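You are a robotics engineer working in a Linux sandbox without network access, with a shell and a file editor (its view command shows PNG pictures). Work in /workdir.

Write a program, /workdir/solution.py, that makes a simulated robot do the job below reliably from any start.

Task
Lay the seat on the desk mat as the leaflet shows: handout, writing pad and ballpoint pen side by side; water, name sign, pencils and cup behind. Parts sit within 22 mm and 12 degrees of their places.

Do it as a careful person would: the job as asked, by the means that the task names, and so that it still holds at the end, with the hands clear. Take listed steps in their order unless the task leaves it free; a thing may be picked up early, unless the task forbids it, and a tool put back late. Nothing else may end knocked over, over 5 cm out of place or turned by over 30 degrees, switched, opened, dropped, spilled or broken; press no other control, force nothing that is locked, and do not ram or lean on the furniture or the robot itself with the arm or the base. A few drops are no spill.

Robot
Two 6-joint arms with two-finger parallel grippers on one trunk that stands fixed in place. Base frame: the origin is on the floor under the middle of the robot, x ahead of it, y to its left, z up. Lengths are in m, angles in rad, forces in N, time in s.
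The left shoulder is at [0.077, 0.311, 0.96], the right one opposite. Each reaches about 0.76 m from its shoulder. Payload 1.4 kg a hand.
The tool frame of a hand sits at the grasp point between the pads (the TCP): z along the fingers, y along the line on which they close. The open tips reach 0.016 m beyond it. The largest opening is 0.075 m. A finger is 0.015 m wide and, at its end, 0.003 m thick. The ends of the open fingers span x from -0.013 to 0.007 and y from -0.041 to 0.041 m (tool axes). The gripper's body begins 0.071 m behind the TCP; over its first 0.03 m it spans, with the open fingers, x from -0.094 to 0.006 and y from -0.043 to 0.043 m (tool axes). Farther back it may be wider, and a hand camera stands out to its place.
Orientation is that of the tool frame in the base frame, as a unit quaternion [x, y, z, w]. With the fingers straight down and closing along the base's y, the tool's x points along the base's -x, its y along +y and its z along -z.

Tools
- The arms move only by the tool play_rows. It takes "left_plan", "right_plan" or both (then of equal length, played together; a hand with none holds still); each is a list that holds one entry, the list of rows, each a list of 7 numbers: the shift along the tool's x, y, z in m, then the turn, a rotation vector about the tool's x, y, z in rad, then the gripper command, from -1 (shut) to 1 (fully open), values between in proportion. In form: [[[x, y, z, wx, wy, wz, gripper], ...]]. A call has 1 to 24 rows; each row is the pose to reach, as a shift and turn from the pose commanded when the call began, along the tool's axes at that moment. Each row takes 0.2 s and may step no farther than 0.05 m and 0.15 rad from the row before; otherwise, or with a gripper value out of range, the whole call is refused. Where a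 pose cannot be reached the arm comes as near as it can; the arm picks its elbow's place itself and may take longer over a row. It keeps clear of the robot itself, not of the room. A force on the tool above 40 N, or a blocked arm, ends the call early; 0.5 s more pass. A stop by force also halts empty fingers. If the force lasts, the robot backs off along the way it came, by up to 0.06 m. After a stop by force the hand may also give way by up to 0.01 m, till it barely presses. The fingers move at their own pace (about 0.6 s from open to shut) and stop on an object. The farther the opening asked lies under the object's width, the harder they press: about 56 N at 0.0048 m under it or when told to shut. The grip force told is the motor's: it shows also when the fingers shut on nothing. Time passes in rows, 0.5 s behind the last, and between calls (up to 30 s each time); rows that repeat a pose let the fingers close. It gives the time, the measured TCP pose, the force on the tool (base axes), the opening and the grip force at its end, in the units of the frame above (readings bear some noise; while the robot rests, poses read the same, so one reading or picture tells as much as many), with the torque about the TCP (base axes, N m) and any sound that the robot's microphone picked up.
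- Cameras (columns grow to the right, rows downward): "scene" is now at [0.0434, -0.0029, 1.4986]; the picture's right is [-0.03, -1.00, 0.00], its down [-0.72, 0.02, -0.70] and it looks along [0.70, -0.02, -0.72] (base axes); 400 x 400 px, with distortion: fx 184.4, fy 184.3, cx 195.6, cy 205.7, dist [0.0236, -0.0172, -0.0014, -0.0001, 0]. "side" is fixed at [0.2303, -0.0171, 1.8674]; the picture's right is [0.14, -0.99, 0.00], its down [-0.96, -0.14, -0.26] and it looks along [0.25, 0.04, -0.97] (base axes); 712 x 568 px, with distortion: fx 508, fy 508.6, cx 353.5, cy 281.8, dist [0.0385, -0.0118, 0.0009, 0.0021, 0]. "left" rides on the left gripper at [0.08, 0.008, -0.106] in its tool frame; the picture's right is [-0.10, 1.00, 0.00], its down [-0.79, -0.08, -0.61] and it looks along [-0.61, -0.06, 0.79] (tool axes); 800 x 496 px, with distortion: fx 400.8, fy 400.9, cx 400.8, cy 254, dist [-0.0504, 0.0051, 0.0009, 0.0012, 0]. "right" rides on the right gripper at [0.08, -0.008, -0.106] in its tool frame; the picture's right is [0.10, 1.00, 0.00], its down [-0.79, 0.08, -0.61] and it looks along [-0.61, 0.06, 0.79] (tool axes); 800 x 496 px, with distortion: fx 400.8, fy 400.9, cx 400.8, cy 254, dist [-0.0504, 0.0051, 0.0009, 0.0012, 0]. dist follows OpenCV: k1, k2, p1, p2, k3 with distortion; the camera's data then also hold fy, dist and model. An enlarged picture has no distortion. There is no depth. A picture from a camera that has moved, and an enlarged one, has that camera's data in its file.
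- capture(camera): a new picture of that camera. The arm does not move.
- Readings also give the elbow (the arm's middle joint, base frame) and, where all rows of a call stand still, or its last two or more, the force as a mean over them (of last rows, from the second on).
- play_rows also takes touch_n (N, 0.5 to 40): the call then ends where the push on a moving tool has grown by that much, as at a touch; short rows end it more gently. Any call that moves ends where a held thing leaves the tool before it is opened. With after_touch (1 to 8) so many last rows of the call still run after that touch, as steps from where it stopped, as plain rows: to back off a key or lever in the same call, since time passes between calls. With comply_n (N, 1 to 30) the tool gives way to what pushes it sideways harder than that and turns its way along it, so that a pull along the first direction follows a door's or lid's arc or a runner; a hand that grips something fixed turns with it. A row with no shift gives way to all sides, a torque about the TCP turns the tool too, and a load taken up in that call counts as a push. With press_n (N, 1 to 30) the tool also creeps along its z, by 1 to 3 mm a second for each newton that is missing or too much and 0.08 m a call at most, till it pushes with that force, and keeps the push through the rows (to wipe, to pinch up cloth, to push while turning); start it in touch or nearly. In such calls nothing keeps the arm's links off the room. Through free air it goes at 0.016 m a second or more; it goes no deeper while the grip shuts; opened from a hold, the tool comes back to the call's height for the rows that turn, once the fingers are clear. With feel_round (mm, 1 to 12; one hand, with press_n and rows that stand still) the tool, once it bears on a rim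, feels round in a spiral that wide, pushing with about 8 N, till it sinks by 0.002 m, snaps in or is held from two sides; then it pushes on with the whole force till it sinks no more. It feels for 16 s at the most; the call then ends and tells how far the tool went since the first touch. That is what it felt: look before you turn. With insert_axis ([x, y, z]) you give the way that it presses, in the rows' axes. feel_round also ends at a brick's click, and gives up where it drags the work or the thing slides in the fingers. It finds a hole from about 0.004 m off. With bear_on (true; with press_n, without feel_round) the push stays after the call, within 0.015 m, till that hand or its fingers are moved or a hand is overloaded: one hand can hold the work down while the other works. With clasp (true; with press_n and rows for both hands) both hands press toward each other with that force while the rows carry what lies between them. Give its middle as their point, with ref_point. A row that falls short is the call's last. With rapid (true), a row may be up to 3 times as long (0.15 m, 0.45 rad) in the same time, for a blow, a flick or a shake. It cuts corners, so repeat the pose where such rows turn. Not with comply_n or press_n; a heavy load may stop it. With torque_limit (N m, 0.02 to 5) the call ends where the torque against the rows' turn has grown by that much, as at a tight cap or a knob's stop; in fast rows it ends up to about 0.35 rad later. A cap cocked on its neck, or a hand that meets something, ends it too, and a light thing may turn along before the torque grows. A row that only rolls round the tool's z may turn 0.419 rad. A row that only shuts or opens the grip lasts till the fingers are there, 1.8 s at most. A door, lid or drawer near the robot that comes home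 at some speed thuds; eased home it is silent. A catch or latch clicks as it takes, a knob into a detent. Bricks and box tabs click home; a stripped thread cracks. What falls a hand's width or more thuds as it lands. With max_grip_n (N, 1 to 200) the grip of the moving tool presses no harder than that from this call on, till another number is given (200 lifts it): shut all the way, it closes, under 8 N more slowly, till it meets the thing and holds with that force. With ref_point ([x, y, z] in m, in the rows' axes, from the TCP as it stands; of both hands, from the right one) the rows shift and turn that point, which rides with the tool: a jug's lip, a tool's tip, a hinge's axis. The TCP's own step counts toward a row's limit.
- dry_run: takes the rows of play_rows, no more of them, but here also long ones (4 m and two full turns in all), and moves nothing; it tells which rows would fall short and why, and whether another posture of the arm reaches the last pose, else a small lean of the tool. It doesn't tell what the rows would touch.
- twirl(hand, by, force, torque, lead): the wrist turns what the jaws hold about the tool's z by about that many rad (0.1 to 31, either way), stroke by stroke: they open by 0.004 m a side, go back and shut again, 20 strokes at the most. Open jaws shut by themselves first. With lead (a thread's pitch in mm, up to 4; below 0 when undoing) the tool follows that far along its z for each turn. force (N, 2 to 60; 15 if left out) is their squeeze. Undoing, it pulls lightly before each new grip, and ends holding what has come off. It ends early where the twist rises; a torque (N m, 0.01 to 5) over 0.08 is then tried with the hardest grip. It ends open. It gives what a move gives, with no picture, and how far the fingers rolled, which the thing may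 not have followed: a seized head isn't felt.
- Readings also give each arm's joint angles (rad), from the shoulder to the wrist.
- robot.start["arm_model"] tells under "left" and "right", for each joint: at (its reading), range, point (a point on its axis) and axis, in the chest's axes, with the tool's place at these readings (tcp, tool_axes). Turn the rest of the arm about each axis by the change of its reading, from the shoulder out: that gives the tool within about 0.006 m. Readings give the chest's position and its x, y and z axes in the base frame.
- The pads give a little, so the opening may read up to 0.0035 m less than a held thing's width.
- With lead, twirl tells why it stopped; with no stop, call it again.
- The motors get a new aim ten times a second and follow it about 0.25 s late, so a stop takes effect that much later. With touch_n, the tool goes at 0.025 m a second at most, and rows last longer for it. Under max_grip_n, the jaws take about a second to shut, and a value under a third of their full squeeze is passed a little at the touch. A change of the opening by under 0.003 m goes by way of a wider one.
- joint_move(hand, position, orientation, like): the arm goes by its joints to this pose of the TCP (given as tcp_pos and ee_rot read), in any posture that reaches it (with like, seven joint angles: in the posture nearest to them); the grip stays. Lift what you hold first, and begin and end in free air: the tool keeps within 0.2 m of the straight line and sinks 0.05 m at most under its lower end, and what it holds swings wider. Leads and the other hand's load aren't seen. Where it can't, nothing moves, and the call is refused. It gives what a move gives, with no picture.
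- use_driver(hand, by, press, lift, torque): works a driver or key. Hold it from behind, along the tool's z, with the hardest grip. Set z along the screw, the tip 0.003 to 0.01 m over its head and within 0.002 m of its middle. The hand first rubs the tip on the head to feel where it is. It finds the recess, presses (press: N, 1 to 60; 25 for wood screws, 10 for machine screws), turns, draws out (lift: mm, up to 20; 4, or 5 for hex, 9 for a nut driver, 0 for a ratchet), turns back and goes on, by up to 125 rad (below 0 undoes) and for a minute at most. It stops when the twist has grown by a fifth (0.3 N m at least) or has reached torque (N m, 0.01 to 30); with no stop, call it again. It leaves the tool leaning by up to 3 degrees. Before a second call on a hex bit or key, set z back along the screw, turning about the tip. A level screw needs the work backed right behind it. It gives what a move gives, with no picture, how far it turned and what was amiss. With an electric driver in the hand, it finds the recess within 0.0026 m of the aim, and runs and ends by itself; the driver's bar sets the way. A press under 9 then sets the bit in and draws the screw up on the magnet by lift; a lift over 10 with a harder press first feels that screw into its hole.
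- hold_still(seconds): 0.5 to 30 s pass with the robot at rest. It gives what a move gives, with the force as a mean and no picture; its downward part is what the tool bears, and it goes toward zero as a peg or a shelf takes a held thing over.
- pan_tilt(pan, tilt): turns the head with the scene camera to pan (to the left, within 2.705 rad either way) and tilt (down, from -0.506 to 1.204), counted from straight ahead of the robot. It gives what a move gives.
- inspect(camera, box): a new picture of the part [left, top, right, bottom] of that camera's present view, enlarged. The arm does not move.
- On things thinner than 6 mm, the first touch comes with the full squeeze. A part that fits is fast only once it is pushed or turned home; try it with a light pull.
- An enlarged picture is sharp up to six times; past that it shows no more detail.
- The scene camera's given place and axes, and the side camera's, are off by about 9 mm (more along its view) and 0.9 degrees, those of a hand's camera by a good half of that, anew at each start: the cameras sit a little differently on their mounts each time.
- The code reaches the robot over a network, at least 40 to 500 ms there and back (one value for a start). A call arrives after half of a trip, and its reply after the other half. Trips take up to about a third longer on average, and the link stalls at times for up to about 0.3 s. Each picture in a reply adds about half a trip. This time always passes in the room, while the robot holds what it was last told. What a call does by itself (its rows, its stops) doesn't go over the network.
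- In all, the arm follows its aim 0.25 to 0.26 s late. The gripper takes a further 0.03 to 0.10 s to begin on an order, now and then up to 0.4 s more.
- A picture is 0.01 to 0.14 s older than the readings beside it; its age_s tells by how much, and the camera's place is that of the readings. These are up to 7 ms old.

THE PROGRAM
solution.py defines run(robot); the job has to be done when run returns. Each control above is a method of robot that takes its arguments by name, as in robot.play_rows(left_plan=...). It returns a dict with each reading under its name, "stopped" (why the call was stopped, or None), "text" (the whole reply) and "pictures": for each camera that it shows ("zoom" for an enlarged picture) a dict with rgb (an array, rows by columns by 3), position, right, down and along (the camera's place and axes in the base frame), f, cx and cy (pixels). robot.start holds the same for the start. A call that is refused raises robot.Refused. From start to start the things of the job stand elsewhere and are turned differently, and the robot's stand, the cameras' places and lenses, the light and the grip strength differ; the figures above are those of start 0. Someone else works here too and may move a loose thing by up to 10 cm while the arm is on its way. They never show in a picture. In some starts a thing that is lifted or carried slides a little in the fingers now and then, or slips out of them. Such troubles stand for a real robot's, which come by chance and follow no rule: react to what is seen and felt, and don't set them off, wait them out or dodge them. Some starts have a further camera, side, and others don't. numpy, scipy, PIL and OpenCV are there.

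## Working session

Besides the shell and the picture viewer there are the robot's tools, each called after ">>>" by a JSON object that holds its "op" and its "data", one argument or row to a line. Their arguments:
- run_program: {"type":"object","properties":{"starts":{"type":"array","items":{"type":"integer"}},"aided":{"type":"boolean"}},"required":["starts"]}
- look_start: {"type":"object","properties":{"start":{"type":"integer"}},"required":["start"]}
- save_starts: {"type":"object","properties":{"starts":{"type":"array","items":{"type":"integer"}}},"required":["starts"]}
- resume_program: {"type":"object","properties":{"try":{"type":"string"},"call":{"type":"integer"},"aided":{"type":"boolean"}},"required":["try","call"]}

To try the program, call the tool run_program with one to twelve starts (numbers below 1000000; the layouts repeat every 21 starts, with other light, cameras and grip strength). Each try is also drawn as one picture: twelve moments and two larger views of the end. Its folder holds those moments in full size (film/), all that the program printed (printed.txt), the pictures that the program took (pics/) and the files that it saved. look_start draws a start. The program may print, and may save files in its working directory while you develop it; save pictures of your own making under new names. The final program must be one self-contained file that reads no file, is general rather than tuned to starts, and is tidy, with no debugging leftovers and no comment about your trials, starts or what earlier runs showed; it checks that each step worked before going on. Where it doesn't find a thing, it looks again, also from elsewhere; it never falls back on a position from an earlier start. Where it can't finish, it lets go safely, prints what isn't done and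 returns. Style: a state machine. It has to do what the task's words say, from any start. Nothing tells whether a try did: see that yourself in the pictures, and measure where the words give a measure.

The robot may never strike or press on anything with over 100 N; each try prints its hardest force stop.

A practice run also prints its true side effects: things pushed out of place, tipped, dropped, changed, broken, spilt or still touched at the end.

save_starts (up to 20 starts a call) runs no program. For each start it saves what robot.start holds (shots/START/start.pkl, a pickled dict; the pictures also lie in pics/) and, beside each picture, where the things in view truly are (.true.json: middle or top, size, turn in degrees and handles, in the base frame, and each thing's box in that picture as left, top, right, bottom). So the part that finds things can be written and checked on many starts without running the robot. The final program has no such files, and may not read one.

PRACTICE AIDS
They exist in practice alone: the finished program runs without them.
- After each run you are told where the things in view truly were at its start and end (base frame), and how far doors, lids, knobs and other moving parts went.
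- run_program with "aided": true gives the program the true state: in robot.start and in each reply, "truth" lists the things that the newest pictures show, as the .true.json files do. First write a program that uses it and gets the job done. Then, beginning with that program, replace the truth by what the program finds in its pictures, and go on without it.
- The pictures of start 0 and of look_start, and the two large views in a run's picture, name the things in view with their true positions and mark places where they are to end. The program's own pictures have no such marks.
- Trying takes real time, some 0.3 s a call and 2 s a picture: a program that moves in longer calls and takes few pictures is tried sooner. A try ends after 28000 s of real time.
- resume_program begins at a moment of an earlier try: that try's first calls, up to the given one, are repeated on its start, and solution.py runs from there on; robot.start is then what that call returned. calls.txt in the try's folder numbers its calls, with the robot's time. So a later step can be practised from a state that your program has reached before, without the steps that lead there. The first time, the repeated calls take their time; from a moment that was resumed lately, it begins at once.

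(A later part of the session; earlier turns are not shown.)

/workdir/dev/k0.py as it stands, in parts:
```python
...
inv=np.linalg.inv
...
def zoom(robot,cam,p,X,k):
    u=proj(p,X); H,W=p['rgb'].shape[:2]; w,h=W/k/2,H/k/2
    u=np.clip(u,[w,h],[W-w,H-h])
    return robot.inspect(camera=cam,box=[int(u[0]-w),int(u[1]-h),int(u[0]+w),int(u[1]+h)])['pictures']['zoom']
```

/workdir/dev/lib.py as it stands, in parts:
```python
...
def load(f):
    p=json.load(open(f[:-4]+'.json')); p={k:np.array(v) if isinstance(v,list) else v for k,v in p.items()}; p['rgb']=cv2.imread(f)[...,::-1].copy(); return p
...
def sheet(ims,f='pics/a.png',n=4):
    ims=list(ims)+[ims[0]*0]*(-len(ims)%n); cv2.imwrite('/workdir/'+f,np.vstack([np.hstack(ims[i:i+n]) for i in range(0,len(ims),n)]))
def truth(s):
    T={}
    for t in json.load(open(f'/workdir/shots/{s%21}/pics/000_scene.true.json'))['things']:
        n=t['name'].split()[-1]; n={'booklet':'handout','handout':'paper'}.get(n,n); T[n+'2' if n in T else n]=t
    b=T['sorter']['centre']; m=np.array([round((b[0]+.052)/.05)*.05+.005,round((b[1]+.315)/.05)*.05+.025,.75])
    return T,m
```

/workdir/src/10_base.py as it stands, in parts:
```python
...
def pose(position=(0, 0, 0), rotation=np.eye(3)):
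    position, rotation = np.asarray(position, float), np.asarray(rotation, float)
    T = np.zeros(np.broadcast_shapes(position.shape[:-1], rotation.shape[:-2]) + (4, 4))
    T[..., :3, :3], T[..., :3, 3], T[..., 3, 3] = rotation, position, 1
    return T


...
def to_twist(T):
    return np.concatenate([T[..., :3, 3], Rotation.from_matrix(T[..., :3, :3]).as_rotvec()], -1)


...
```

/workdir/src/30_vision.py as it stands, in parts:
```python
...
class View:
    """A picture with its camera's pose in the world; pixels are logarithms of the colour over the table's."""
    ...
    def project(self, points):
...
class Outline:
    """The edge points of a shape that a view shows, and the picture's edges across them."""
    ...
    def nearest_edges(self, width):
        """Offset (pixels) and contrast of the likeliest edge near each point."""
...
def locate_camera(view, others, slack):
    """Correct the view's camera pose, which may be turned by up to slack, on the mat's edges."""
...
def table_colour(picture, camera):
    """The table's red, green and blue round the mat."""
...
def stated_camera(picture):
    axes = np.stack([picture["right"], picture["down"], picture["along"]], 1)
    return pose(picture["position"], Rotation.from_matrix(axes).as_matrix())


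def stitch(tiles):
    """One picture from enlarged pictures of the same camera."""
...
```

```bash
cd /workdir && cat dev/c1.py dev/c2.py dev/t5.py dev/t4.py; cat survey.py; python survey.py | head -60
```

```text
import sys; sys.path.insert(0,'dev')
from k0 import *
from scipy.optimize import least_squares
np.set_printoptions(suppress=True,linewidth=200,precision=2)
def campose(p): return pose(p['position'],Rot.from_matrix(np.stack([p['right'],p['down'],p['along']],1)).as_matrix())
def project(p,T,X):
    c=(X-T[:3,3])@T[:3,:3]; z=np.maximum(c[:,2],1e-3); x,y=c[:,0]/z,c[:,1]/z; k1,k2,p1,p2,_=p.get('dist',[0]*5); r=np.minimum(x*x+y*y,3); d=1+k1*r+k2*r*r
    return np.stack([p['cx']+p['f']*(x*d+2*p1*x*y+p2*(r+2*x*x)),p['cy']+p.get('fy',p['f'])*(y*d+p1*(r+2*y*y)+2*p2*x*y)],1)
def tw(v): return pose(v[:3],Rot.from_rotvec(v[3:]).as_matrix())
def lg(T): return np.r_[T[:3,3],Rot.from_matrix(T[:3,:3]).as_rotvec()]
def fit(p,c,T=None):
    RN=(45,10,4) if T is None else (6,3); T=campose(p) if T is None else T; im=p['rgb'].astype('f4'); g=im.mean(2); w=np.median(im[(g>np.percentile(g,70))&(g<230)],0); im*=w.mean()/w; C=c+np.array([[1,1,0],[1,-1,0],[-1,-1,0],[-1,1,0]])*[.165,.21,0]
    X=[];D=[];N=[];S=[]
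    for i in range(4):
        a,b=C[i],C[(i+1)%4]; n=(a+b)/2-c; n/=np.linalg.norm(n)
        for t in np.linspace(.01,.99,70): X.append(a+(b-a)*t-[0,0,.003*((T[:3,3]-a)@n>0)]); D.append(b-a); N.append(n); S.append(i)
    X,D,N,S=map(np.array,(X,D,N,S)); T0=T; v=np.zeros(6)
    for rng in RN:
        u=project(p,T,X); d=project(p,T,X+D*1e-3)-u; n=d[:,::-1]*[1,-1]; n/=np.linalg.norm(n,axis=1)[:,None]
        n*=np.sign(((project(p,T,X+N*1e-3)-u)*n).sum(1))[:,None]
        s=np.arange(-rng-3,rng+3.1,.5); q=(u[:,None]+n[:,None]*s[:,None]).astype('f4')
        P=cv2.remap(im,q[...,0],q[...,1],cv2.INTER_CUBIC,borderValue=(np.nan,)*3); g=P.mean(2)
        I=P[:,:-12]; sc=(g[:,8:-4]-g[:,4:-8]); ok=(I[...,2]>1.12*I[...,0])&(I[...,2]>35)&(g[:,12:]>1.5*g[:,:-12])
        k=np.argmax(np.nan_to_num(sc*ok)[:,1:-1],1)+1; i=np.arange(len(k)); a,b,cc=sc[i,k-1],sc[i,k],sc[i,k+1]
        good=ok[i,k]&(b>15)&(b>=a)&(b>=cc); off=s[6:-6][k]+.25*(a-cc)/(a-2*b+cc-1e-9)
        if rng>20:
            for j in range(4):
                m=np.where(good&(S==j))[0]
                if len(m)<8: good[m]=False; continue
                t=u[m]@(d[m[0]]/np.linalg.norm(d[m[0]])); best=None
                for sl in np.linspace(-.15,.15,61):
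                    e=off[m]-sl*t; I2=np.abs(e[:,None]-e)<1.5; b2=I2[I2.sum(1).argmax()]
                    if best is None or b2.sum()>best.sum(): best=b2
                good[m[~best|(best.sum()<15)]]=False
        U=u+n*off[:,None]
        f=lambda v: np.r_[((project(p,T0@tw(v),X[good])-U[good])*n[good]).sum(1),v/[.03,.03,.03,.2,.2,.2]]
        r=least_squares(f,v,loss='soft_l1' if rng>20 else 'cauchy',f_scale=1 if rng>5 else .4); v=r.x; T=T0@tw(v)
    inl=np.abs(r.fun[:-6])<.8
    return T,r.jac.T@r.jac,[int(inl[S[good]==j].sum()) for j in range(4)],np.median(np.abs(r.fun))
if __name__=='__main__':
    A={}; import os; PR=pickle.load(open('dev/pr.pkl','rb')) if os.path.exists('dev/pr.pkl') else {}
    for s in (4,112,1010):
        O=pickle.load(open(f'runs/007_start{s}/e2.pkl','rb'))
        for i,v in enumerate(O['views']):
            T,H,n,e=fit(v['pic'],O['mat'],PR.get((s,v['h'],i%22))); T0=campose(v['pic'])
            A.setdefault((s,v['h']),[]).append(dict(T=T,H=H,n=n,T0=T0,tool=v['T'],q=v['q'],q0=v['q0'],qc=v['qc']))
            if 0 and i%4==0: print(n,round(e,2),lg(inv(T0)@T)*1e3,np.sqrt(np.diag(inv(H)))*1e3)
    pickle.dump(A,open('dev/cal.pkl','wb'))
from c1 import *
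A=pickle.load(open('dev/cal.pkl','rb'))
def frames(h,q):
    s=-SIDE[h]; A=Rz(s*q[0]); p1=np.array([.06,.3*SIDE[h],.96]); p2=p1+A@[L0,0,0]
    p3=p2+A@Ry(q[1])@[0,0,L1]; p4=p3+A@Ry(q[1]+q[2]-BEND)@[0,0,L2]
    R=A@Ry(q[1]+q[2]+q[3]); p5=p4+R@[0,0,L3]; R6=R@Rx(s*(q[4]-np.pi/2))
    return [p1,p2,p3,p4,p5,p5],[s*A[:,2],A[:,1],A[:,1],A[:,1],s*R[:,0],s*R6[:,2]],p5+R6[:,2]*.07
def grav(h,q):
    P,Ax,g=frames(h,q); M=[((P[1]+P[2])/2,1.47,1),((P[2]+P[3])/2,.98,2),(P[4],.47,3),(g,1.1,4)]
    return np.array([sum(np.cross(c-P[j],[0,0,-9.81*m])@Ax[j] for c,m,k in M if k>=j) for j in range(6)])
PR={}
for (s,h),V in A.items():
    for v in V: v['qq']=ik(h,v['tool']); v['g']=grav(h,v['qq']); v['W']=np.linalg.cholesky(inv(inv(v['H'])*2+np.diag([3e-4]*3+[1e-3]*3)**2)).T
    V0=V; V=[v for v in V if sorted(v['n'])[1]>12]
    for mode in ('off','sag','lash','both'):
        def err(x,v):
            q=v['qq']+x[:6]
            if mode in('sag','both'): q=q+x[12:18]*v['g']
            if mode in('lash','both'): q=q+x[18:24]*np.where(np.abs(v['g'])>.03,np.sign(v['g']),-np.sign(v['qc']-v['q0']))
            return lg(inv(fk(h,q)@inv(v['tool'])@v['T0']@tw(x[6:12]))@v['T'])
        sig=np.r_[[.05]*6,[.005]*3,[.01]*3,[.02]*12]
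        r=least_squares(lambda x:np.concatenate([v['W']@err(x,v) for v in V]+[x/sig]),np.zeros(24),loss='soft_l1')
        E=np.array([err(r.x,v) for v in V if min(v['n'])>8])
        print(s,h,mode,len(V),'cost',round(r.cost,1),'rms',np.sqrt((E**2).mean(0))*1e3)
        if mode=='both': print((r.x*1e3).reshape(2,12).round(1))
    for i,v in enumerate(V0): PR[s,h,i]=v['T']@inv(tw(err(r.x,v)))
pickle.dump(PR,open('dev/pr.pkl','wb'))
from lib import *
def tips(gap,P):
    x0,t0,x1,t1,x2,x3=P
    sh=Shape([Solid([(x*MM,s*(gap/2+y*MM),z*MM) for x,y,z in((x0,0,16),(x0,t0,16),(x1,0,16),(x1,t0,16),(x3,0,-8),(x3,t1,-8),(x2,0,-8),(x2,t0,-8))],'black') for s in(-1,1)],spacing=.8*MM,creases=False)
    k=sh.edge[:,2]>-7.5*MM
    for a in 'edge tangent face_a face_b sharp edge_colour'.split(): setattr(sh,a,getattr(sh,a)[k])
    return sh
D=[]
for s in range(20):
    d=pickle.load(open(f'shots/{s}/start.pkl','rb'))
    for h in('left','right'):
        p=d['pictures'][h]; T=pose(d[h+'_tcp_pos'],Rotation.from_quat(d[h+'_ee_rot']).as_matrix())
        g=p['rgb'].reshape(-1,3); w=np.median(g[g.mean(1)>np.percentile(g.mean(1),75)],0)
        D.append([View(p,inv(T)@stated_camera(p),w),np.eye(4),h])
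print([to_twist(np.mean([d[0].camera for d in D if d[2]==h],0)).round(5).tolist() for h in('left','right')])
P=np.array([6.5,2.5,-4,7,-26,6.5]); gap=.075
for it in range(6):
    sh=tips(gap,P); M=[]; Q=[]
    for d in D:
        f=fit_shape(sh,np.eye(4),[d[0]],[],d[0].camera,[.014,.014,.014,0,0,0],[.005]*3+[.006]*3); d[1]=f.pose; Q.append(f.edges)
        o=Outline(sh,f.pose,d[0],[]); off,c=o.nearest_edges(.0005); M.append((o.pixels+o.normal*off[:,None])[c>.08])
    print(P,np.percentile(Q,[0,10,50]),np.mean([to_twist(d[1]) for d in D],0)*1e3,np.std([to_twist(d[1]) for d in D],0)*1e3)
    def res(x):
        x0,t0,x1,t1,x2,x3=[6.5,*x,6.5]; r=[]
        for d,U in list(zip(D,M))[::2 if it<4 else 1]:
            H=[ConvexHull(d[0].project(carry(d[1],np.array([(x*MM,s*(gap/2+y*MM),z*MM) for x,y,z in((x0,0,16),(x0,t0,16),(x1,0,16),(x1,t0,16),(x3,0,-8),(x3,t1,-8),(x2,0,-8),(x2,t0,-8))])))).equations for s in(-1,1)]
            r.append(np.min([(U@e[:,:2].T+e[:,2]).max(1) for e in H],0))
        return np.concatenate(r)
    r=least_squares(res,P[1:5],loss='cauchy',f_scale=.3); P[1:5]=r.x
print(P,np.median(np.abs(r.fun)))
sheet([show(d[0],[(sh,d[1],[])],800,10)[260:540] for d in [D[i] for i in np.argsort(Q)[[0,1,2,30]]]],n=2)
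from lib import *
ims=[]
for s in (4,112,1010):
    O=pickle.load(open(f'runs/007_start{s}/e2.pkl','rb'))
    for f in O['fingers'][::2]:
        v=View(f['pic'],inv(f['T'])@stated_camera(f['pic'])); im=f['pic']['rgb'][...,::-1]; k=1.5;o=np.array([200,150])
        im=cv2.warpAffine(im,np.c_[k*np.eye(2),-k*o],(600,380),flags=cv2.INTER_CUBIC); im=((im/255)**.6*255).astype('u1')
        for sg in (-1,1):
            for z in (16,0,-20,-40):
                u=v.project(np.array([.007,sg*f['gap']/2,z*MM])); cv2.circle(im,tuple(((u-o)*k).astype(int)),2,(0,0,255),-1)
        ims.append(im)
sheet(ims,n=3)
import json,pickle,numpy as np,cv2,glob,os,sys
S=sorted(int(s) for s in os.listdir('shots'))
for s in S:
    T={}
    for f in glob.glob(f'shots/{s}/pics/*.true.json'):
        for t in json.load(open(f))['things']:
            T[(t['name'],tuple(t['centre']))]=t
    print(s,' | '.join(f"{k[0].split()[-1]} {t['centre'][0]:.3f},{t['centre'][1]:.3f},{t['centre'][2]:.3f} y{t.get('yaw',999):.0f} t{t.get('tilt')}" for k,t in sorted(T.items())))
0 pen 0.642,0.435,0.770 y93 t90 | pad 0.512,-0.231,0.832 y97 t90 | holder 0.477,0.127,0.771 y113 t0 | cup 0.389,0.383,0.792 y-102 t10 | booklet 0.514,-0.186,0.832 y94 t90 | plate 0.511,-0.276,0.798 y-2 t0 | sorter 0.511,-0.266,0.771 y-92 t0 | pencil 0.416,-0.333,0.831 y-92 t0 | pencil 0.452,-0.334,0.831 y-92 t0 | block 0.500,-0.063,0.770 y-33 t0 | bottle 0.511,-0.446,0.817 y98 t0 | board 0.565,0.389,0.758 y-87 t0 | foot 0.564,0.235,0.764 y90 t0
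1 pen 0.553,0.380,0.770 y92 t90 | pad 0.390,-0.291,0.832 y104 t90 | holder 0.502,0.164,0.771 y-86 t0 | cup 0.298,0.354,0.792 y169 t10 | booklet 0.386,-0.246,0.832 y102 t90 | plate 0.395,-0.336,0.798 y6 t0 | sorter 0.394,-0.326,0.771 y-84 t0 | pencil 0.309,-0.405,0.831 y-84 t0 | pencil 0.345,-0.401,0.831 y-84 t0 | block 0.457,-0.119,0.770 y-91 t0 | bottle 0.564,-0.115,0.820 y-5 t0 | board 0.475,0.337,0.758 y-88 t0 | foot 0.510,0.249,0.763 y-177 t5
2 pen 0.636,0.334,0.770 y96 t90 | pad 0.496,-0.331,0.832 y93 t90 | holder 0.618,0.014,0.771 y114 t0 | cup 0.416,0.293,0.793 y130 t0 | booklet 0.501,-0.286,0.832 y90 t90 | plate 0.492,-0.376,0.798 y-6 t0 | sorter 0.493,-0.366,0.771 y-96 t0 | pencil 0.394,-0.425,0.831 y-96 t0 | pencil 0.429,-0.429,0.831 y-96 t0 | block 0.384,-0.164,0.769 y107 t6 | bottle 0.703,-0.262,0.818 y-118 t3 | board 0.561,0.285,0.758 y-84 t0 | foot 0.520,0.037,0.764 y95 t0
3 pen 0.582,0.380,0.770 y86 t90 | pad 0.463,-0.283,0.832 y100 t90 | holder 0.671,0.054,0.771 y-127 t5 | mat 0.505,0.025,0.751 y-90 t0 | cup 0.389,0.380,0.793 y-166 t0 | booklet 0.462,-0.238,0.832 y98 t90 | plate 0.464,-0.328,0.798 y1 t0 | sorter 0.464,-0.318,0.771 y-89 t0 | pencil 0.373,-0.390,0.831 y-89 t0 | pencil 0.409,-0.389,0.831 y-89 t0 | block 0.346,-0.146,0.770 y-157 t0 | bottle 0.663,-0.143,0.820 y-173 t0 | board 0.500,0.345,0.758 y-94 t0 | foot 0.486,0.034,0.764 y-77 t0
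4 pen 0.491,0.269,0.770 y91 t90 | pad 0.337,-0.375,0.832 y96 t90 | holder 0.550,-0.009,0.771 y97 t0 | cup 0.328,0.233,0.793 y171 t0 | booklet 0.340,-0.328,0.832 y87 t93 | plate 0.335,-0.420,0.798 y-3 t0 | sorter 0.336,-0.410,0.771 y-93 t0 | pencil 0.240,-0.475,0.831 y-93 t0 | pencil 0.276,-0.477,0.831 y-93 t0 | block 0.341,-0.579,0.767 y25 t0 | bottle 0.506,-0.324,0.818 y-15 t4 | board 0.412,0.227,0.758 y-89 t0 | foot 0.457,0.325,0.761 y-11 t0
5 pen 0.590,0.388,0.770 y91 t90 | pad 0.436,-0.307,0.832 y101 t90 | holder 0.642,0.201,0.771 y-28 t0 | cup 0.420,0.332,0.793 y-146 t0 | booklet 0.434,-0.262,0.832 y99 t90 | plate 0.437,-0.352,0.798 y2 t0 | sorter 0.437,-0.342,0.771 y-88 t0 | pencil 0.348,-0.415,0.831 y-88 t0 | pencil 0.384,-0.414,0.831 y-88 t0 | block 0.528,-0.158,0.770 y82 t0 | bottle 0.580,-0.331,0.818 y103 t4 | board 0.511,0.347,0.758 y-89 t0 | foot 0.478,-0.001,0.764 y-74 t0
6 pen 0.566,0.367,0.770 y90 t90 | pad 0.446,-0.307,0.832 y105 t90 | holder 0.532,0.046,0.771 y30 t0 | cup 0.384,0.328,0.793 y-105 t0 | booklet 0.441,-0.262,0.832 y103 t90 | plate 0.451,-0.352,0.798 y6 t0 | sorter 0.450,-0.342,0.771 y-84 t0 | pencil 0.366,-0.422,0.831 y-84 t0 | pencil 0.402,-0.418,0.831 y-84 t0 | block 0.598,-0.089,0.770 y-37 t0 | bottle 0.416,-0.164,0.820 y92 t0 | board 0.486,0.326,0.758 y-90 t0 | foot 0.424,0.035,0.764 y99 t0
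7 pen 0.534,0.421,0.770 y90 t90 | pad 0.386,-0.231,0.832 y98 t90 | holder 0.487,0.150,0.771 y126 t0 | cup 0.313,0.398,0.793 y-86 t0 | booklet 0.387,-0.186,0.832 y99 t90 | plate 0.385,-0.276,0.798 y-1 t0 | sorter 0.385,-0.266,0.771 y-91 t0 | pencil 0.292,-0.335,0.831 y-91 t0 | pencil 0.328,-0.335,0.831 y-91 t0 | block 0.652,-0.146,0.767 y158 t0 | bottle 0.548,-0.461,0.776 y-151 t90 | board 0.455,0.380,0.758 y-90 t0 | foot 0.570,0.327,0.766 y81 t0
8 pen 0.522,0.484,0.770 y90 t90 | pad 0.398,-0.177,0.832 y105 t90 | holder 0.428,0.256,0.771 y20 t0 | cup 0.308,0.462,0.793 y-43 t0 | booklet 0.397,-0.132,0.832 y151 t90 | plate 0.400,-0.222,0.798 y2 t0 | sorter 0.400,-0.212,0.771 y-88 t0 | pencil 0.310,-0.285,0.831 y-88 t0 | pencil 0.346,-0.284,0.831 y-88 t0 | block 0.383,-0.339,0.771 y86 t9 | bottle 0.370,-0.489,0.817 y64 t0 | board 0.442,0.443,0.758 y-90 t0 | foot 0.536,0.122,0.764 y55 t0
9 pen 0.654,0.281,0.770 y88 t90 | pad 0.489,-0.376,0.832 y93 t90 | holder 0.541,0.044,0.771 y-45 t0 | cup 0.449,0.247,0.793 y-92 t0 | booklet 0.494,-0.332,0.832 y91 t90 | plate 0.485,-0.421,0.798 y-6 t0 | sorter 0.486,-0.411,0.771 y-96 t0 | pencil 0.387,-0.472,0.831 y-96 t0 | pencil 0.423,-0.475,0.831 y-96 t0 | block 0.449,-0.244,0.770 y18 t0 | bottle 0.619,-0.245,0.820 y-107 t0 | board 0.574,0.243,0.758 y-92 t0 | foot 0.726,0.173,0.766 y61 t2
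10 pen 0.623,0.439,0.770 y91 t90 | pad 0.482,-0.226,0.832 y98 t90 | holder 0.404,0.273,0.771 y83 t0 | cup 0.419,0.393,0.793 y-89 t0 | booklet 0.483,-0.181,0.832 y96 t90 | plate 0.482,-0.271,0.798 y-1 t0 | sorter 0.482,-0.261,0.771 y-91 t0 | pencil 0.389,-0.330,0.831 y-91 t0 | pencil 0.425,-0.330,0.831 y-91 t0 | block 0.433,-0.462,0.767 y66 t0 | bottle 0.742,-0.042,0.818 y55 t4 | board 0.544,0.396,0.758 y-89 t0 | foot 0.721,0.152,0.764 y94 t8
11 pen 0.584,0.421,0.770 y90 t90 | pad 0.448,-0.230,0.832 y99 t90 | holder 0.539,0.091,0.771 y148 t0 | cup 0.456,0.403,0.793 y66 t0 | booklet 0.448,-0.185,0.832 y96 t90 | plate 0.448,-0.275,0.798 y0 t0 | sorter 0.448,-0.265,0.771 y-90 t0 | pencil 0.356,-0.335,0.831 y-90 t0 | pencil 0.392,-0.335,0.831 y-90 t0 | block 0.632,-0.122,0.770 y44 t0 | bottle 0.541,-0.460,0.817 y-68 t0 | board 0.505,0.380,0.758 y-90 t0 | foot 0.553,0.336,0.766 y-105 t0
12 pen 0.534,0.421,0.770 y90 t90 | pad 0.398,-0.230,0.832 y99 t90 | handout 0.685,-0.286,0.750 y999 tNone | handout 0.688,-0.293,0.751 y999 tNone | holder 0.296,0.246,0.771 y161 t0 | mat 0.455,0.075,0.751 y-90 t0 | cup 0.400,0.394,0.793 y139 t0 | booklet 0.398,-0.185,0.832 y96 t90 | plate 0.398,-0.275,0.798 y0 t0 | sorter 0.398,-0.265,0.771 y-90 t0 | pencil 0.306,-0.335,0.831 y-90 t0 | pencil 0.342,-0.335,0.831 y-90 t0 | block 0.387,-0.150,0.769 y-1 t6 | bottle 0.328,-0.430,0.817 y58 t0 | board 0.455,0.380,0.758 y-90 t0 | foot 0.582,0.274,0.765 y103 t1
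13 pen 0.535,0.348,0.770 y98 t90 | pad 0.398,-0.330,0.832 y99 t90 | holder 0.599,0.092,0.771 y-65 t0 | cup 0.339,0.278,0.793 y-82 t0 | booklet 0.398,-0.285,0.832 y96 t90 | plate 0.398,-0.375,0.798 y0 t0 | sorter 0.398,-0.365,0.771 y-90 t0 | pencil 0.306,-0.435,0.831 y-90 t0 | pencil 0.342,-0.435,0.831 y-90 t0 | block 0.571,-0.230,0.770 y48 t0 | bottle 0.495,-0.507,0.817 y180 t0 | board 0.463,0.296,0.758 y-82 t0 | foot 0.430,0.071,0.764 y-106 t0
14 pen 0.584,0.371,0.770 y90 t90 | pad 0.455,-0.286,0.832 y101 t90 | holder 0.427,0.222,0.771 y172 t0 | mat 0.505,0.025,0.751 y-90 t0 | cup 0.414,0.318,0.793 y-84 t0 | booklet 0.453,-0.241,0.832 y98 t90 | plate 0.457,-0.331,0.798 y2 t0 | sorter 0.456,-0.321,0.771 y-88 t0 | pencil 0.367,-0.394,0.831 y-88 t0 | pencil 0.403,-0.393,0.831 y-88 t0 | block 0.634,-0.199,0.769 y-76 t4 | bottle 0.501,-0.148,0.820 y-142 t0 | board 0.505,0.330,0.758 y-90 t0 | foot 0.636,0.284,0.766 y76 t0
15 pen 0.510,0.346,0.770 y89 t90 | pad 0.345,-0.352,0.832 y103 t90 | handout 0.635,-0.386,0.750 y999 tNone | handout 0.638,-0.393,0.751 y999 tNone | holder 0.445,0.236,0.772 y36 t6 | mat 0.405,-0.025,0.751 y-90 t0 | cup 0.305,0.308,0.793 y-91 t0 | booklet 0.341,-0.307,0.832 y103 t90 | plate 0.348,-0.397,0.798 y5 t0 | sorter 0.347,-0.387,0.771 y-85 t0 | pencil 0.262,-0.465,0.831 y-85 t0 | pencil 0.298,-0.462,0.831 y-85 t0 | block 0.248,-0.160,0.770 y9 t0 | bottle 0.444,-0.156,0.820 y-161 t0 | board 0.430,0.306,0.758 y-91 t0 | foot 0.297,0.129,0.764 y59 t0
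16 pen 0.550,0.346,0.770 y87 t90 | pad 0.391,-0.347,0.832 y98 t90 | handout 0.685,-0.386,0.750 y999 tNone | handout 0.688,-0.393,0.751 y999 tNone | holder 0.617,0.159,0.772 y-147 t5 | mat 0.455,-0.025,0.751 y-90 t0 | cup 0.354,0.302,0.793 y-146 t0 | booklet 0.391,-0.302,0.832 y96 t90 | plate 0.390,-0.392,0.798 y-1 t0 | sorter 0.390,-0.382,0.771 y-91 t0 | pencil 0.298,-0.451,0.831 y-91 t0 | pencil 0.334,-0.452,0.831 y-91 t0 | block 0.399,-0.565,0.767 y-36 t0 | bottle 0.579,-0.115,0.820 y-82 t0 | board 0.469,0.309,0.758 y-93 t0 | foot 0.482,0.123,0.764 y39 t0
17 pen 0.578,0.376,0.770 y93 t90 | pad 0.448,-0.280,0.832 y99 t90 | holder 0.654,0.174,0.771 y-121 t0 | cup 0.363,0.335,0.793 y-46 t0 | booklet 0.448,-0.235,0.832 y96 t90 | plate 0.448,-0.325,0.798 y0 t0 | sorter 0.448,-0.315,0.771 y-90 t0 | pencil 0.356,-0.385,0.831 y-90 t0 | pencil 0.392,-0.385,0.831 y-90 t0 | block 0.621,-0.356,0.770 y-63 t0 | bottle 0.540,-0.195,0.819 y109 t6 | board 0.501,0.331,0.758 y-87 t0 | foot 0.497,0.168,0.764 y-155 t0
18 pen 0.602,0.387,0.770 y90 t90 | pad 0.455,-0.303,0.832 y91 t90 | holder 0.492,0.157,0.771 y78 t0 | cup 0.398,0.344,0.793 y-90 t0 | booklet 0.461,-0.259,0.832 y89 t90 | plate 0.449,-0.348,0.798 y-8 t0 | sorter 0.451,-0.338,0.771 y-98 t0 | pencil 0.350,-0.395,0.831 y-98 t0 | pencil 0.386,-0.400,0.831 y-98 t0 | block 0.541,-0.164,0.770 y-169 t0 | bottle 0.594,-0.093,0.820 y-121 t0 | board 0.523,0.345,0.758 y-90 t0 | foot 0.611,0.181,0.764 y-159 t0
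19 pen 0.522,0.351,0.770 y98 t90 | pad 0.398,-0.330,0.832 y99 t90 | handout 0.685,-0.386,0.750 y999 tNone | handout 0.688,-0.393,0.751 y999 tNone | holder 0.514,0.180,0.771 y97 t0 | mat 0.455,-0.025,0.751 y-90 t0 | cup 0.364,0.301,0.793 y-17 t0 | booklet 0.398,-0.285,0.832 y96 t90 | plate 0.398,-0.375,0.798 y0 t0 | sorter 0.398,-0.365,0.771 y-90 t0 | pencil 0.306,-0.435,0.831 y-90 t0 | pencil 0.342,-0.435,0.831 y-90 t0 | block 0.613,-0.214,0.770 y156 t0 | bottle 0.470,-0.517,0.817 y-163 t0 | board 0.449,0.299,0.758 y-82 t0 | foot 0.371,0.086,0.764 y-19 t0
```

View /workdir/start0/pics/000_side.png

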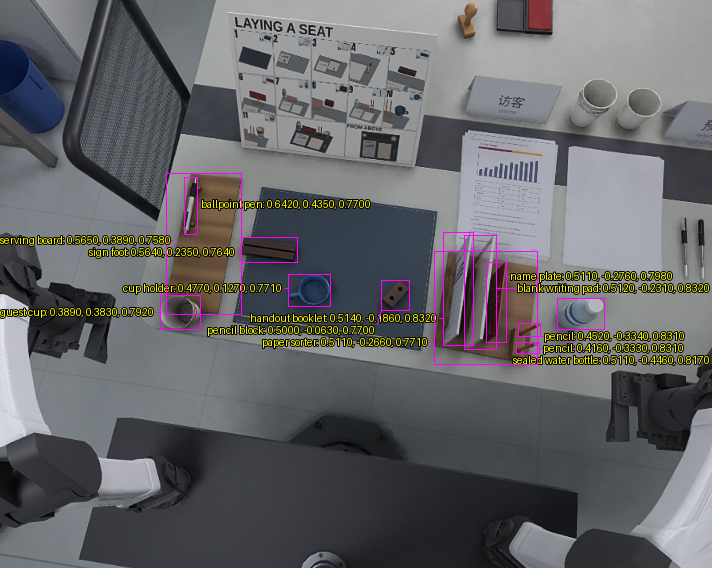

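```bash
cd /workdir && ls pics runs/006_start16/pics | head -60; cat > dev/t6.py <<'E'
from lib import *
ims=[]
for d,s in (('006_start16',16),('007_start1010',1010)):
    Tr,m=truth(s); Z=[load(f) for f in sorted(glob.glob(f'runs/{d}/pics/*zoom.png'))]; Z=[z for z in Z if z['rgb'].shape[0]==400]
    cam=pose(-m)@stated_camera(Z[0]); p=stitch(Z); v=View(p,cam,table_colour(p,cam)); f=locate_camera(v,[],3*DEG); f=locate_camera(v,[],0)
    o=Outline(MAT,np.eye(4),v,[]); im=np.nan_to_num(p['rgb'])[...,::-1].astype('u1').copy()
    for u in o.pixels: cv2.circle(im,tuple(u.round().astype(int)),1,(0,255,0),-1)
    ims.append(cv2.resize(im,(1600,640))); print(im.shape,f.edges)
sheet(ims,n=1)
E
PYTHONPATH=dev python dev/t6.py
```

```text
pics:
C.npy
a.png
b.png
m.png
plan.png

runs/006_start16/pics:
000_left.json
000_left.png
000_right.json
000_right.png
000_scene.json
000_scene.png
000_side.json
000_side.png
007_scene.json
007_scene.png
008_zoom.json
008_zoom.png
009_zoom.json
009_zoom.png
010_zoom.json
010_zoom.png
011_zoom.json
011_zoom.png
012_zoom.json
012_zoom.png
013_zoom.json
013_zoom.png
014_zoom.json
014_zoom.png
015_zoom.json
015_zoom.png
016_zoom.json
016_zoom.png
017_zoom.json
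017_zoom.pngTraceback (most recent call last):
  File "/workdir/dev/t6.py", line 1, in <module>
    from lib import *
  File "/workdir/dev/lib.py", line 2, in <module>
    for _f in sorted(glob.glob('/workdir/src/*.py')): exec(compile(open(_f).read(),_f,'exec'))
                                                      ~~~~^^^^^^^^^^^^^^^^^^^^^^^^^^^^^^^^^^^^
  File "/workdir/src/10_base.py", line 10, in <module>
    import cv2
ModuleNotFoundError: No module named 'cv2'
```

View /workdir/pics/a.png

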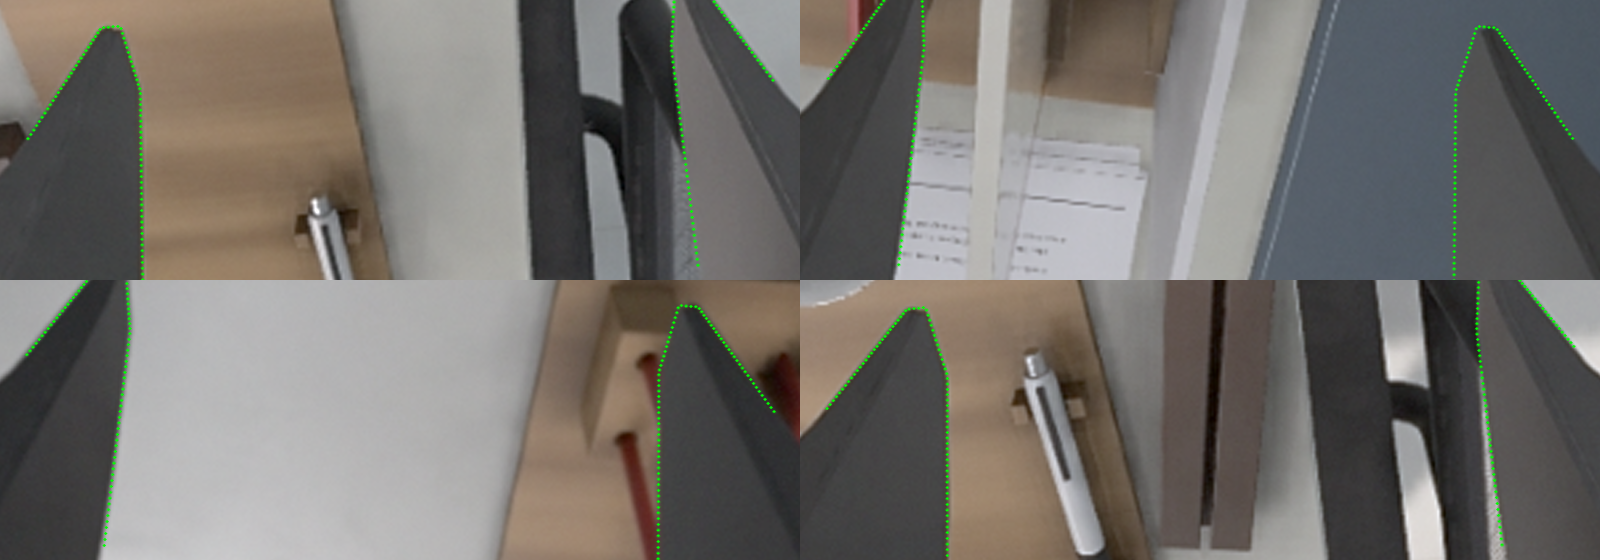

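```bash
cd /workdir && python dev/t6.py
```

```text
(798, 1976, 3) 0.8431345297158548
(799, 1980, 3) 0.9651217500301307
```

View /workdir/pics/a.png

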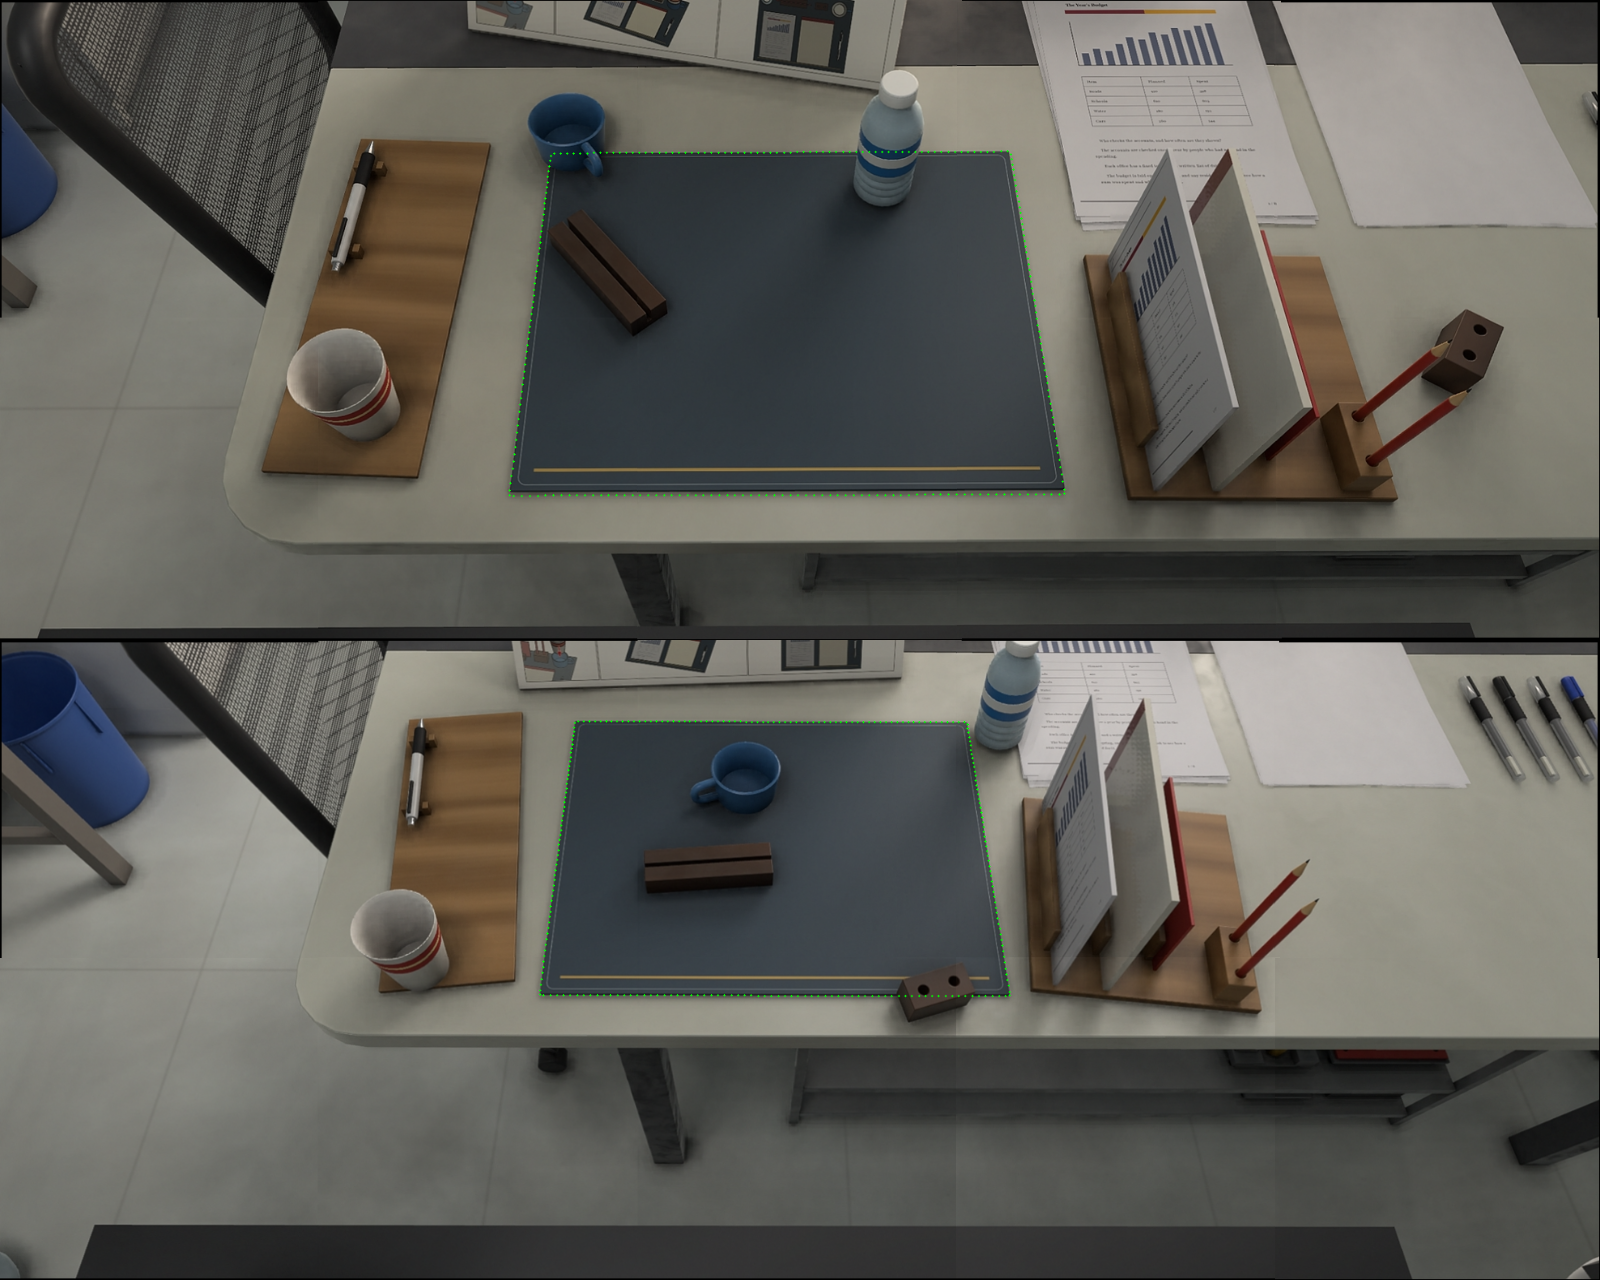

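```bash
cd /workdir && cat > dev/t6.py <<'E'
from lib import *
ims=[]
for d,s in (('006_start16',16),):
    Tr,m=truth(s); Z=[load(f) for f in sorted(glob.glob(f'runs/{d}/pics/*zoom.png'))]; Z=[z for z in Z if z['rgb'].shape[0]==400]
    for z in Z: print(z['f'],z['cx'],z['cy'],to_twist(inv(stated_camera(Z[0]))@stated_camera(z))*1e3)
    cam=pose(-m)@stated_camera(Z[0]); p=stitch(Z); v=View(p,cam,table_colour(p,cam)); f=locate_camera(v,[],3*DEG)
    for i in range(3):
        print(f.edges,to_twist(inv(cam)@v.camera)*1e3); f=locate_camera(v,[],0)
    o=Outline(MAT,np.eye(4),v,[]); off,c=o.nearest_edges(.003)
    for nm,k,a in (('front',o.local[:,0]<-.164,1),('back',o.local[:,0]>.164,1),('left',o.local[:,1]>.209,0),('right',o.local[:,1]<-.209,0)):
        i=np.flatnonzero(k); i=i[np.argsort(o.local[i,a])][::4]; print(nm,off[i].round(1))
    for X in ([-.165,-.21,0],[-.165,.21,0],[.165,-.21,0],[0,.21,0]):
        u=v.project(np.array(X)).astype(int); im=np.nan_to_num(p['rgb'])[u[1]-25:u[1]+25,u[0]-25:u[0]+25,::-1]; im=cv2.resize((im*1.6).clip(0,255).astype('u1'),(400,400),interpolation=cv2.INTER_NEAREST)
        for w in o.pixels: cv2.circle(im,tuple(((w-u+25.5)*8).astype(int)),2,(0,255,0),-1)
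        ims.append(im)
sheet(ims,n=4)
E
python dev/t6.py
```

```text
1275.2 927.3 397.3 [0. 0. 0. 0. 0. 0.]
1272.0 534.3 397.9 [0. 0. 0. 0. 0. 0.]
1268.8 140.9 397.4 [0. 0. 0. 0. 0. 0.]
1273.6 -253.0 397.9 [0. 0. 0. 0. 0. 0.]
1275.2 -645.4 396.8 [0. 0. 0. 0. 0. 0.]
1272.0 926.2 3.9 [0. 0. 0. 0. 0. 0.]
1270.4 534.2 3.9 [0. 0. 0. 0. 0. 0.]
1268.8 140.9 4.2 [0. 0. 0. 0. 0. 0.]
1270.4 -252.1 3.9 [0. 0. 0. 0. 0. 0.]
1275.2 -646.5 3.5 [0. 0. 0. 0. 0. 0.]
0.8102967299854509 [ -5.12  -3.35 -20.79  -2.55   3.58   3.23]
0.8431345297158548 [  3.16  -5.6  -21.37  -5.    -6.08   1.7 ]
0.8431310096537576 [  3.24  -5.62 -21.38  -5.03  -6.16   1.7 ]
front [-1.3 -5.2 -5.2 -5.2  0.5  0.7 -0.6  0.2  0.2 -4.3 -4.3 -0.6 -4.3 -4.2  0.2  0.1 -0.1 -4.2]
back [ 0.   0.1  0.1  0.   2.9 -5.2 -0.1  0.   0.1  0.2  0.1  0.1  0.  -0.   0.1  0.1 -2.8  2.1]
left [ 0.1  0.1  0.1  0.1  0.2  0.2  0.1 -0.1 -0.1 -0.1 -0.1 -0.   0.   0. ]
right [-1.3  1.1  0.8  0.4  0.1 -0.  -0.4 -0.7 -0.9 -1.1 -1.3 -1.8 -1.9 -2.1]
```

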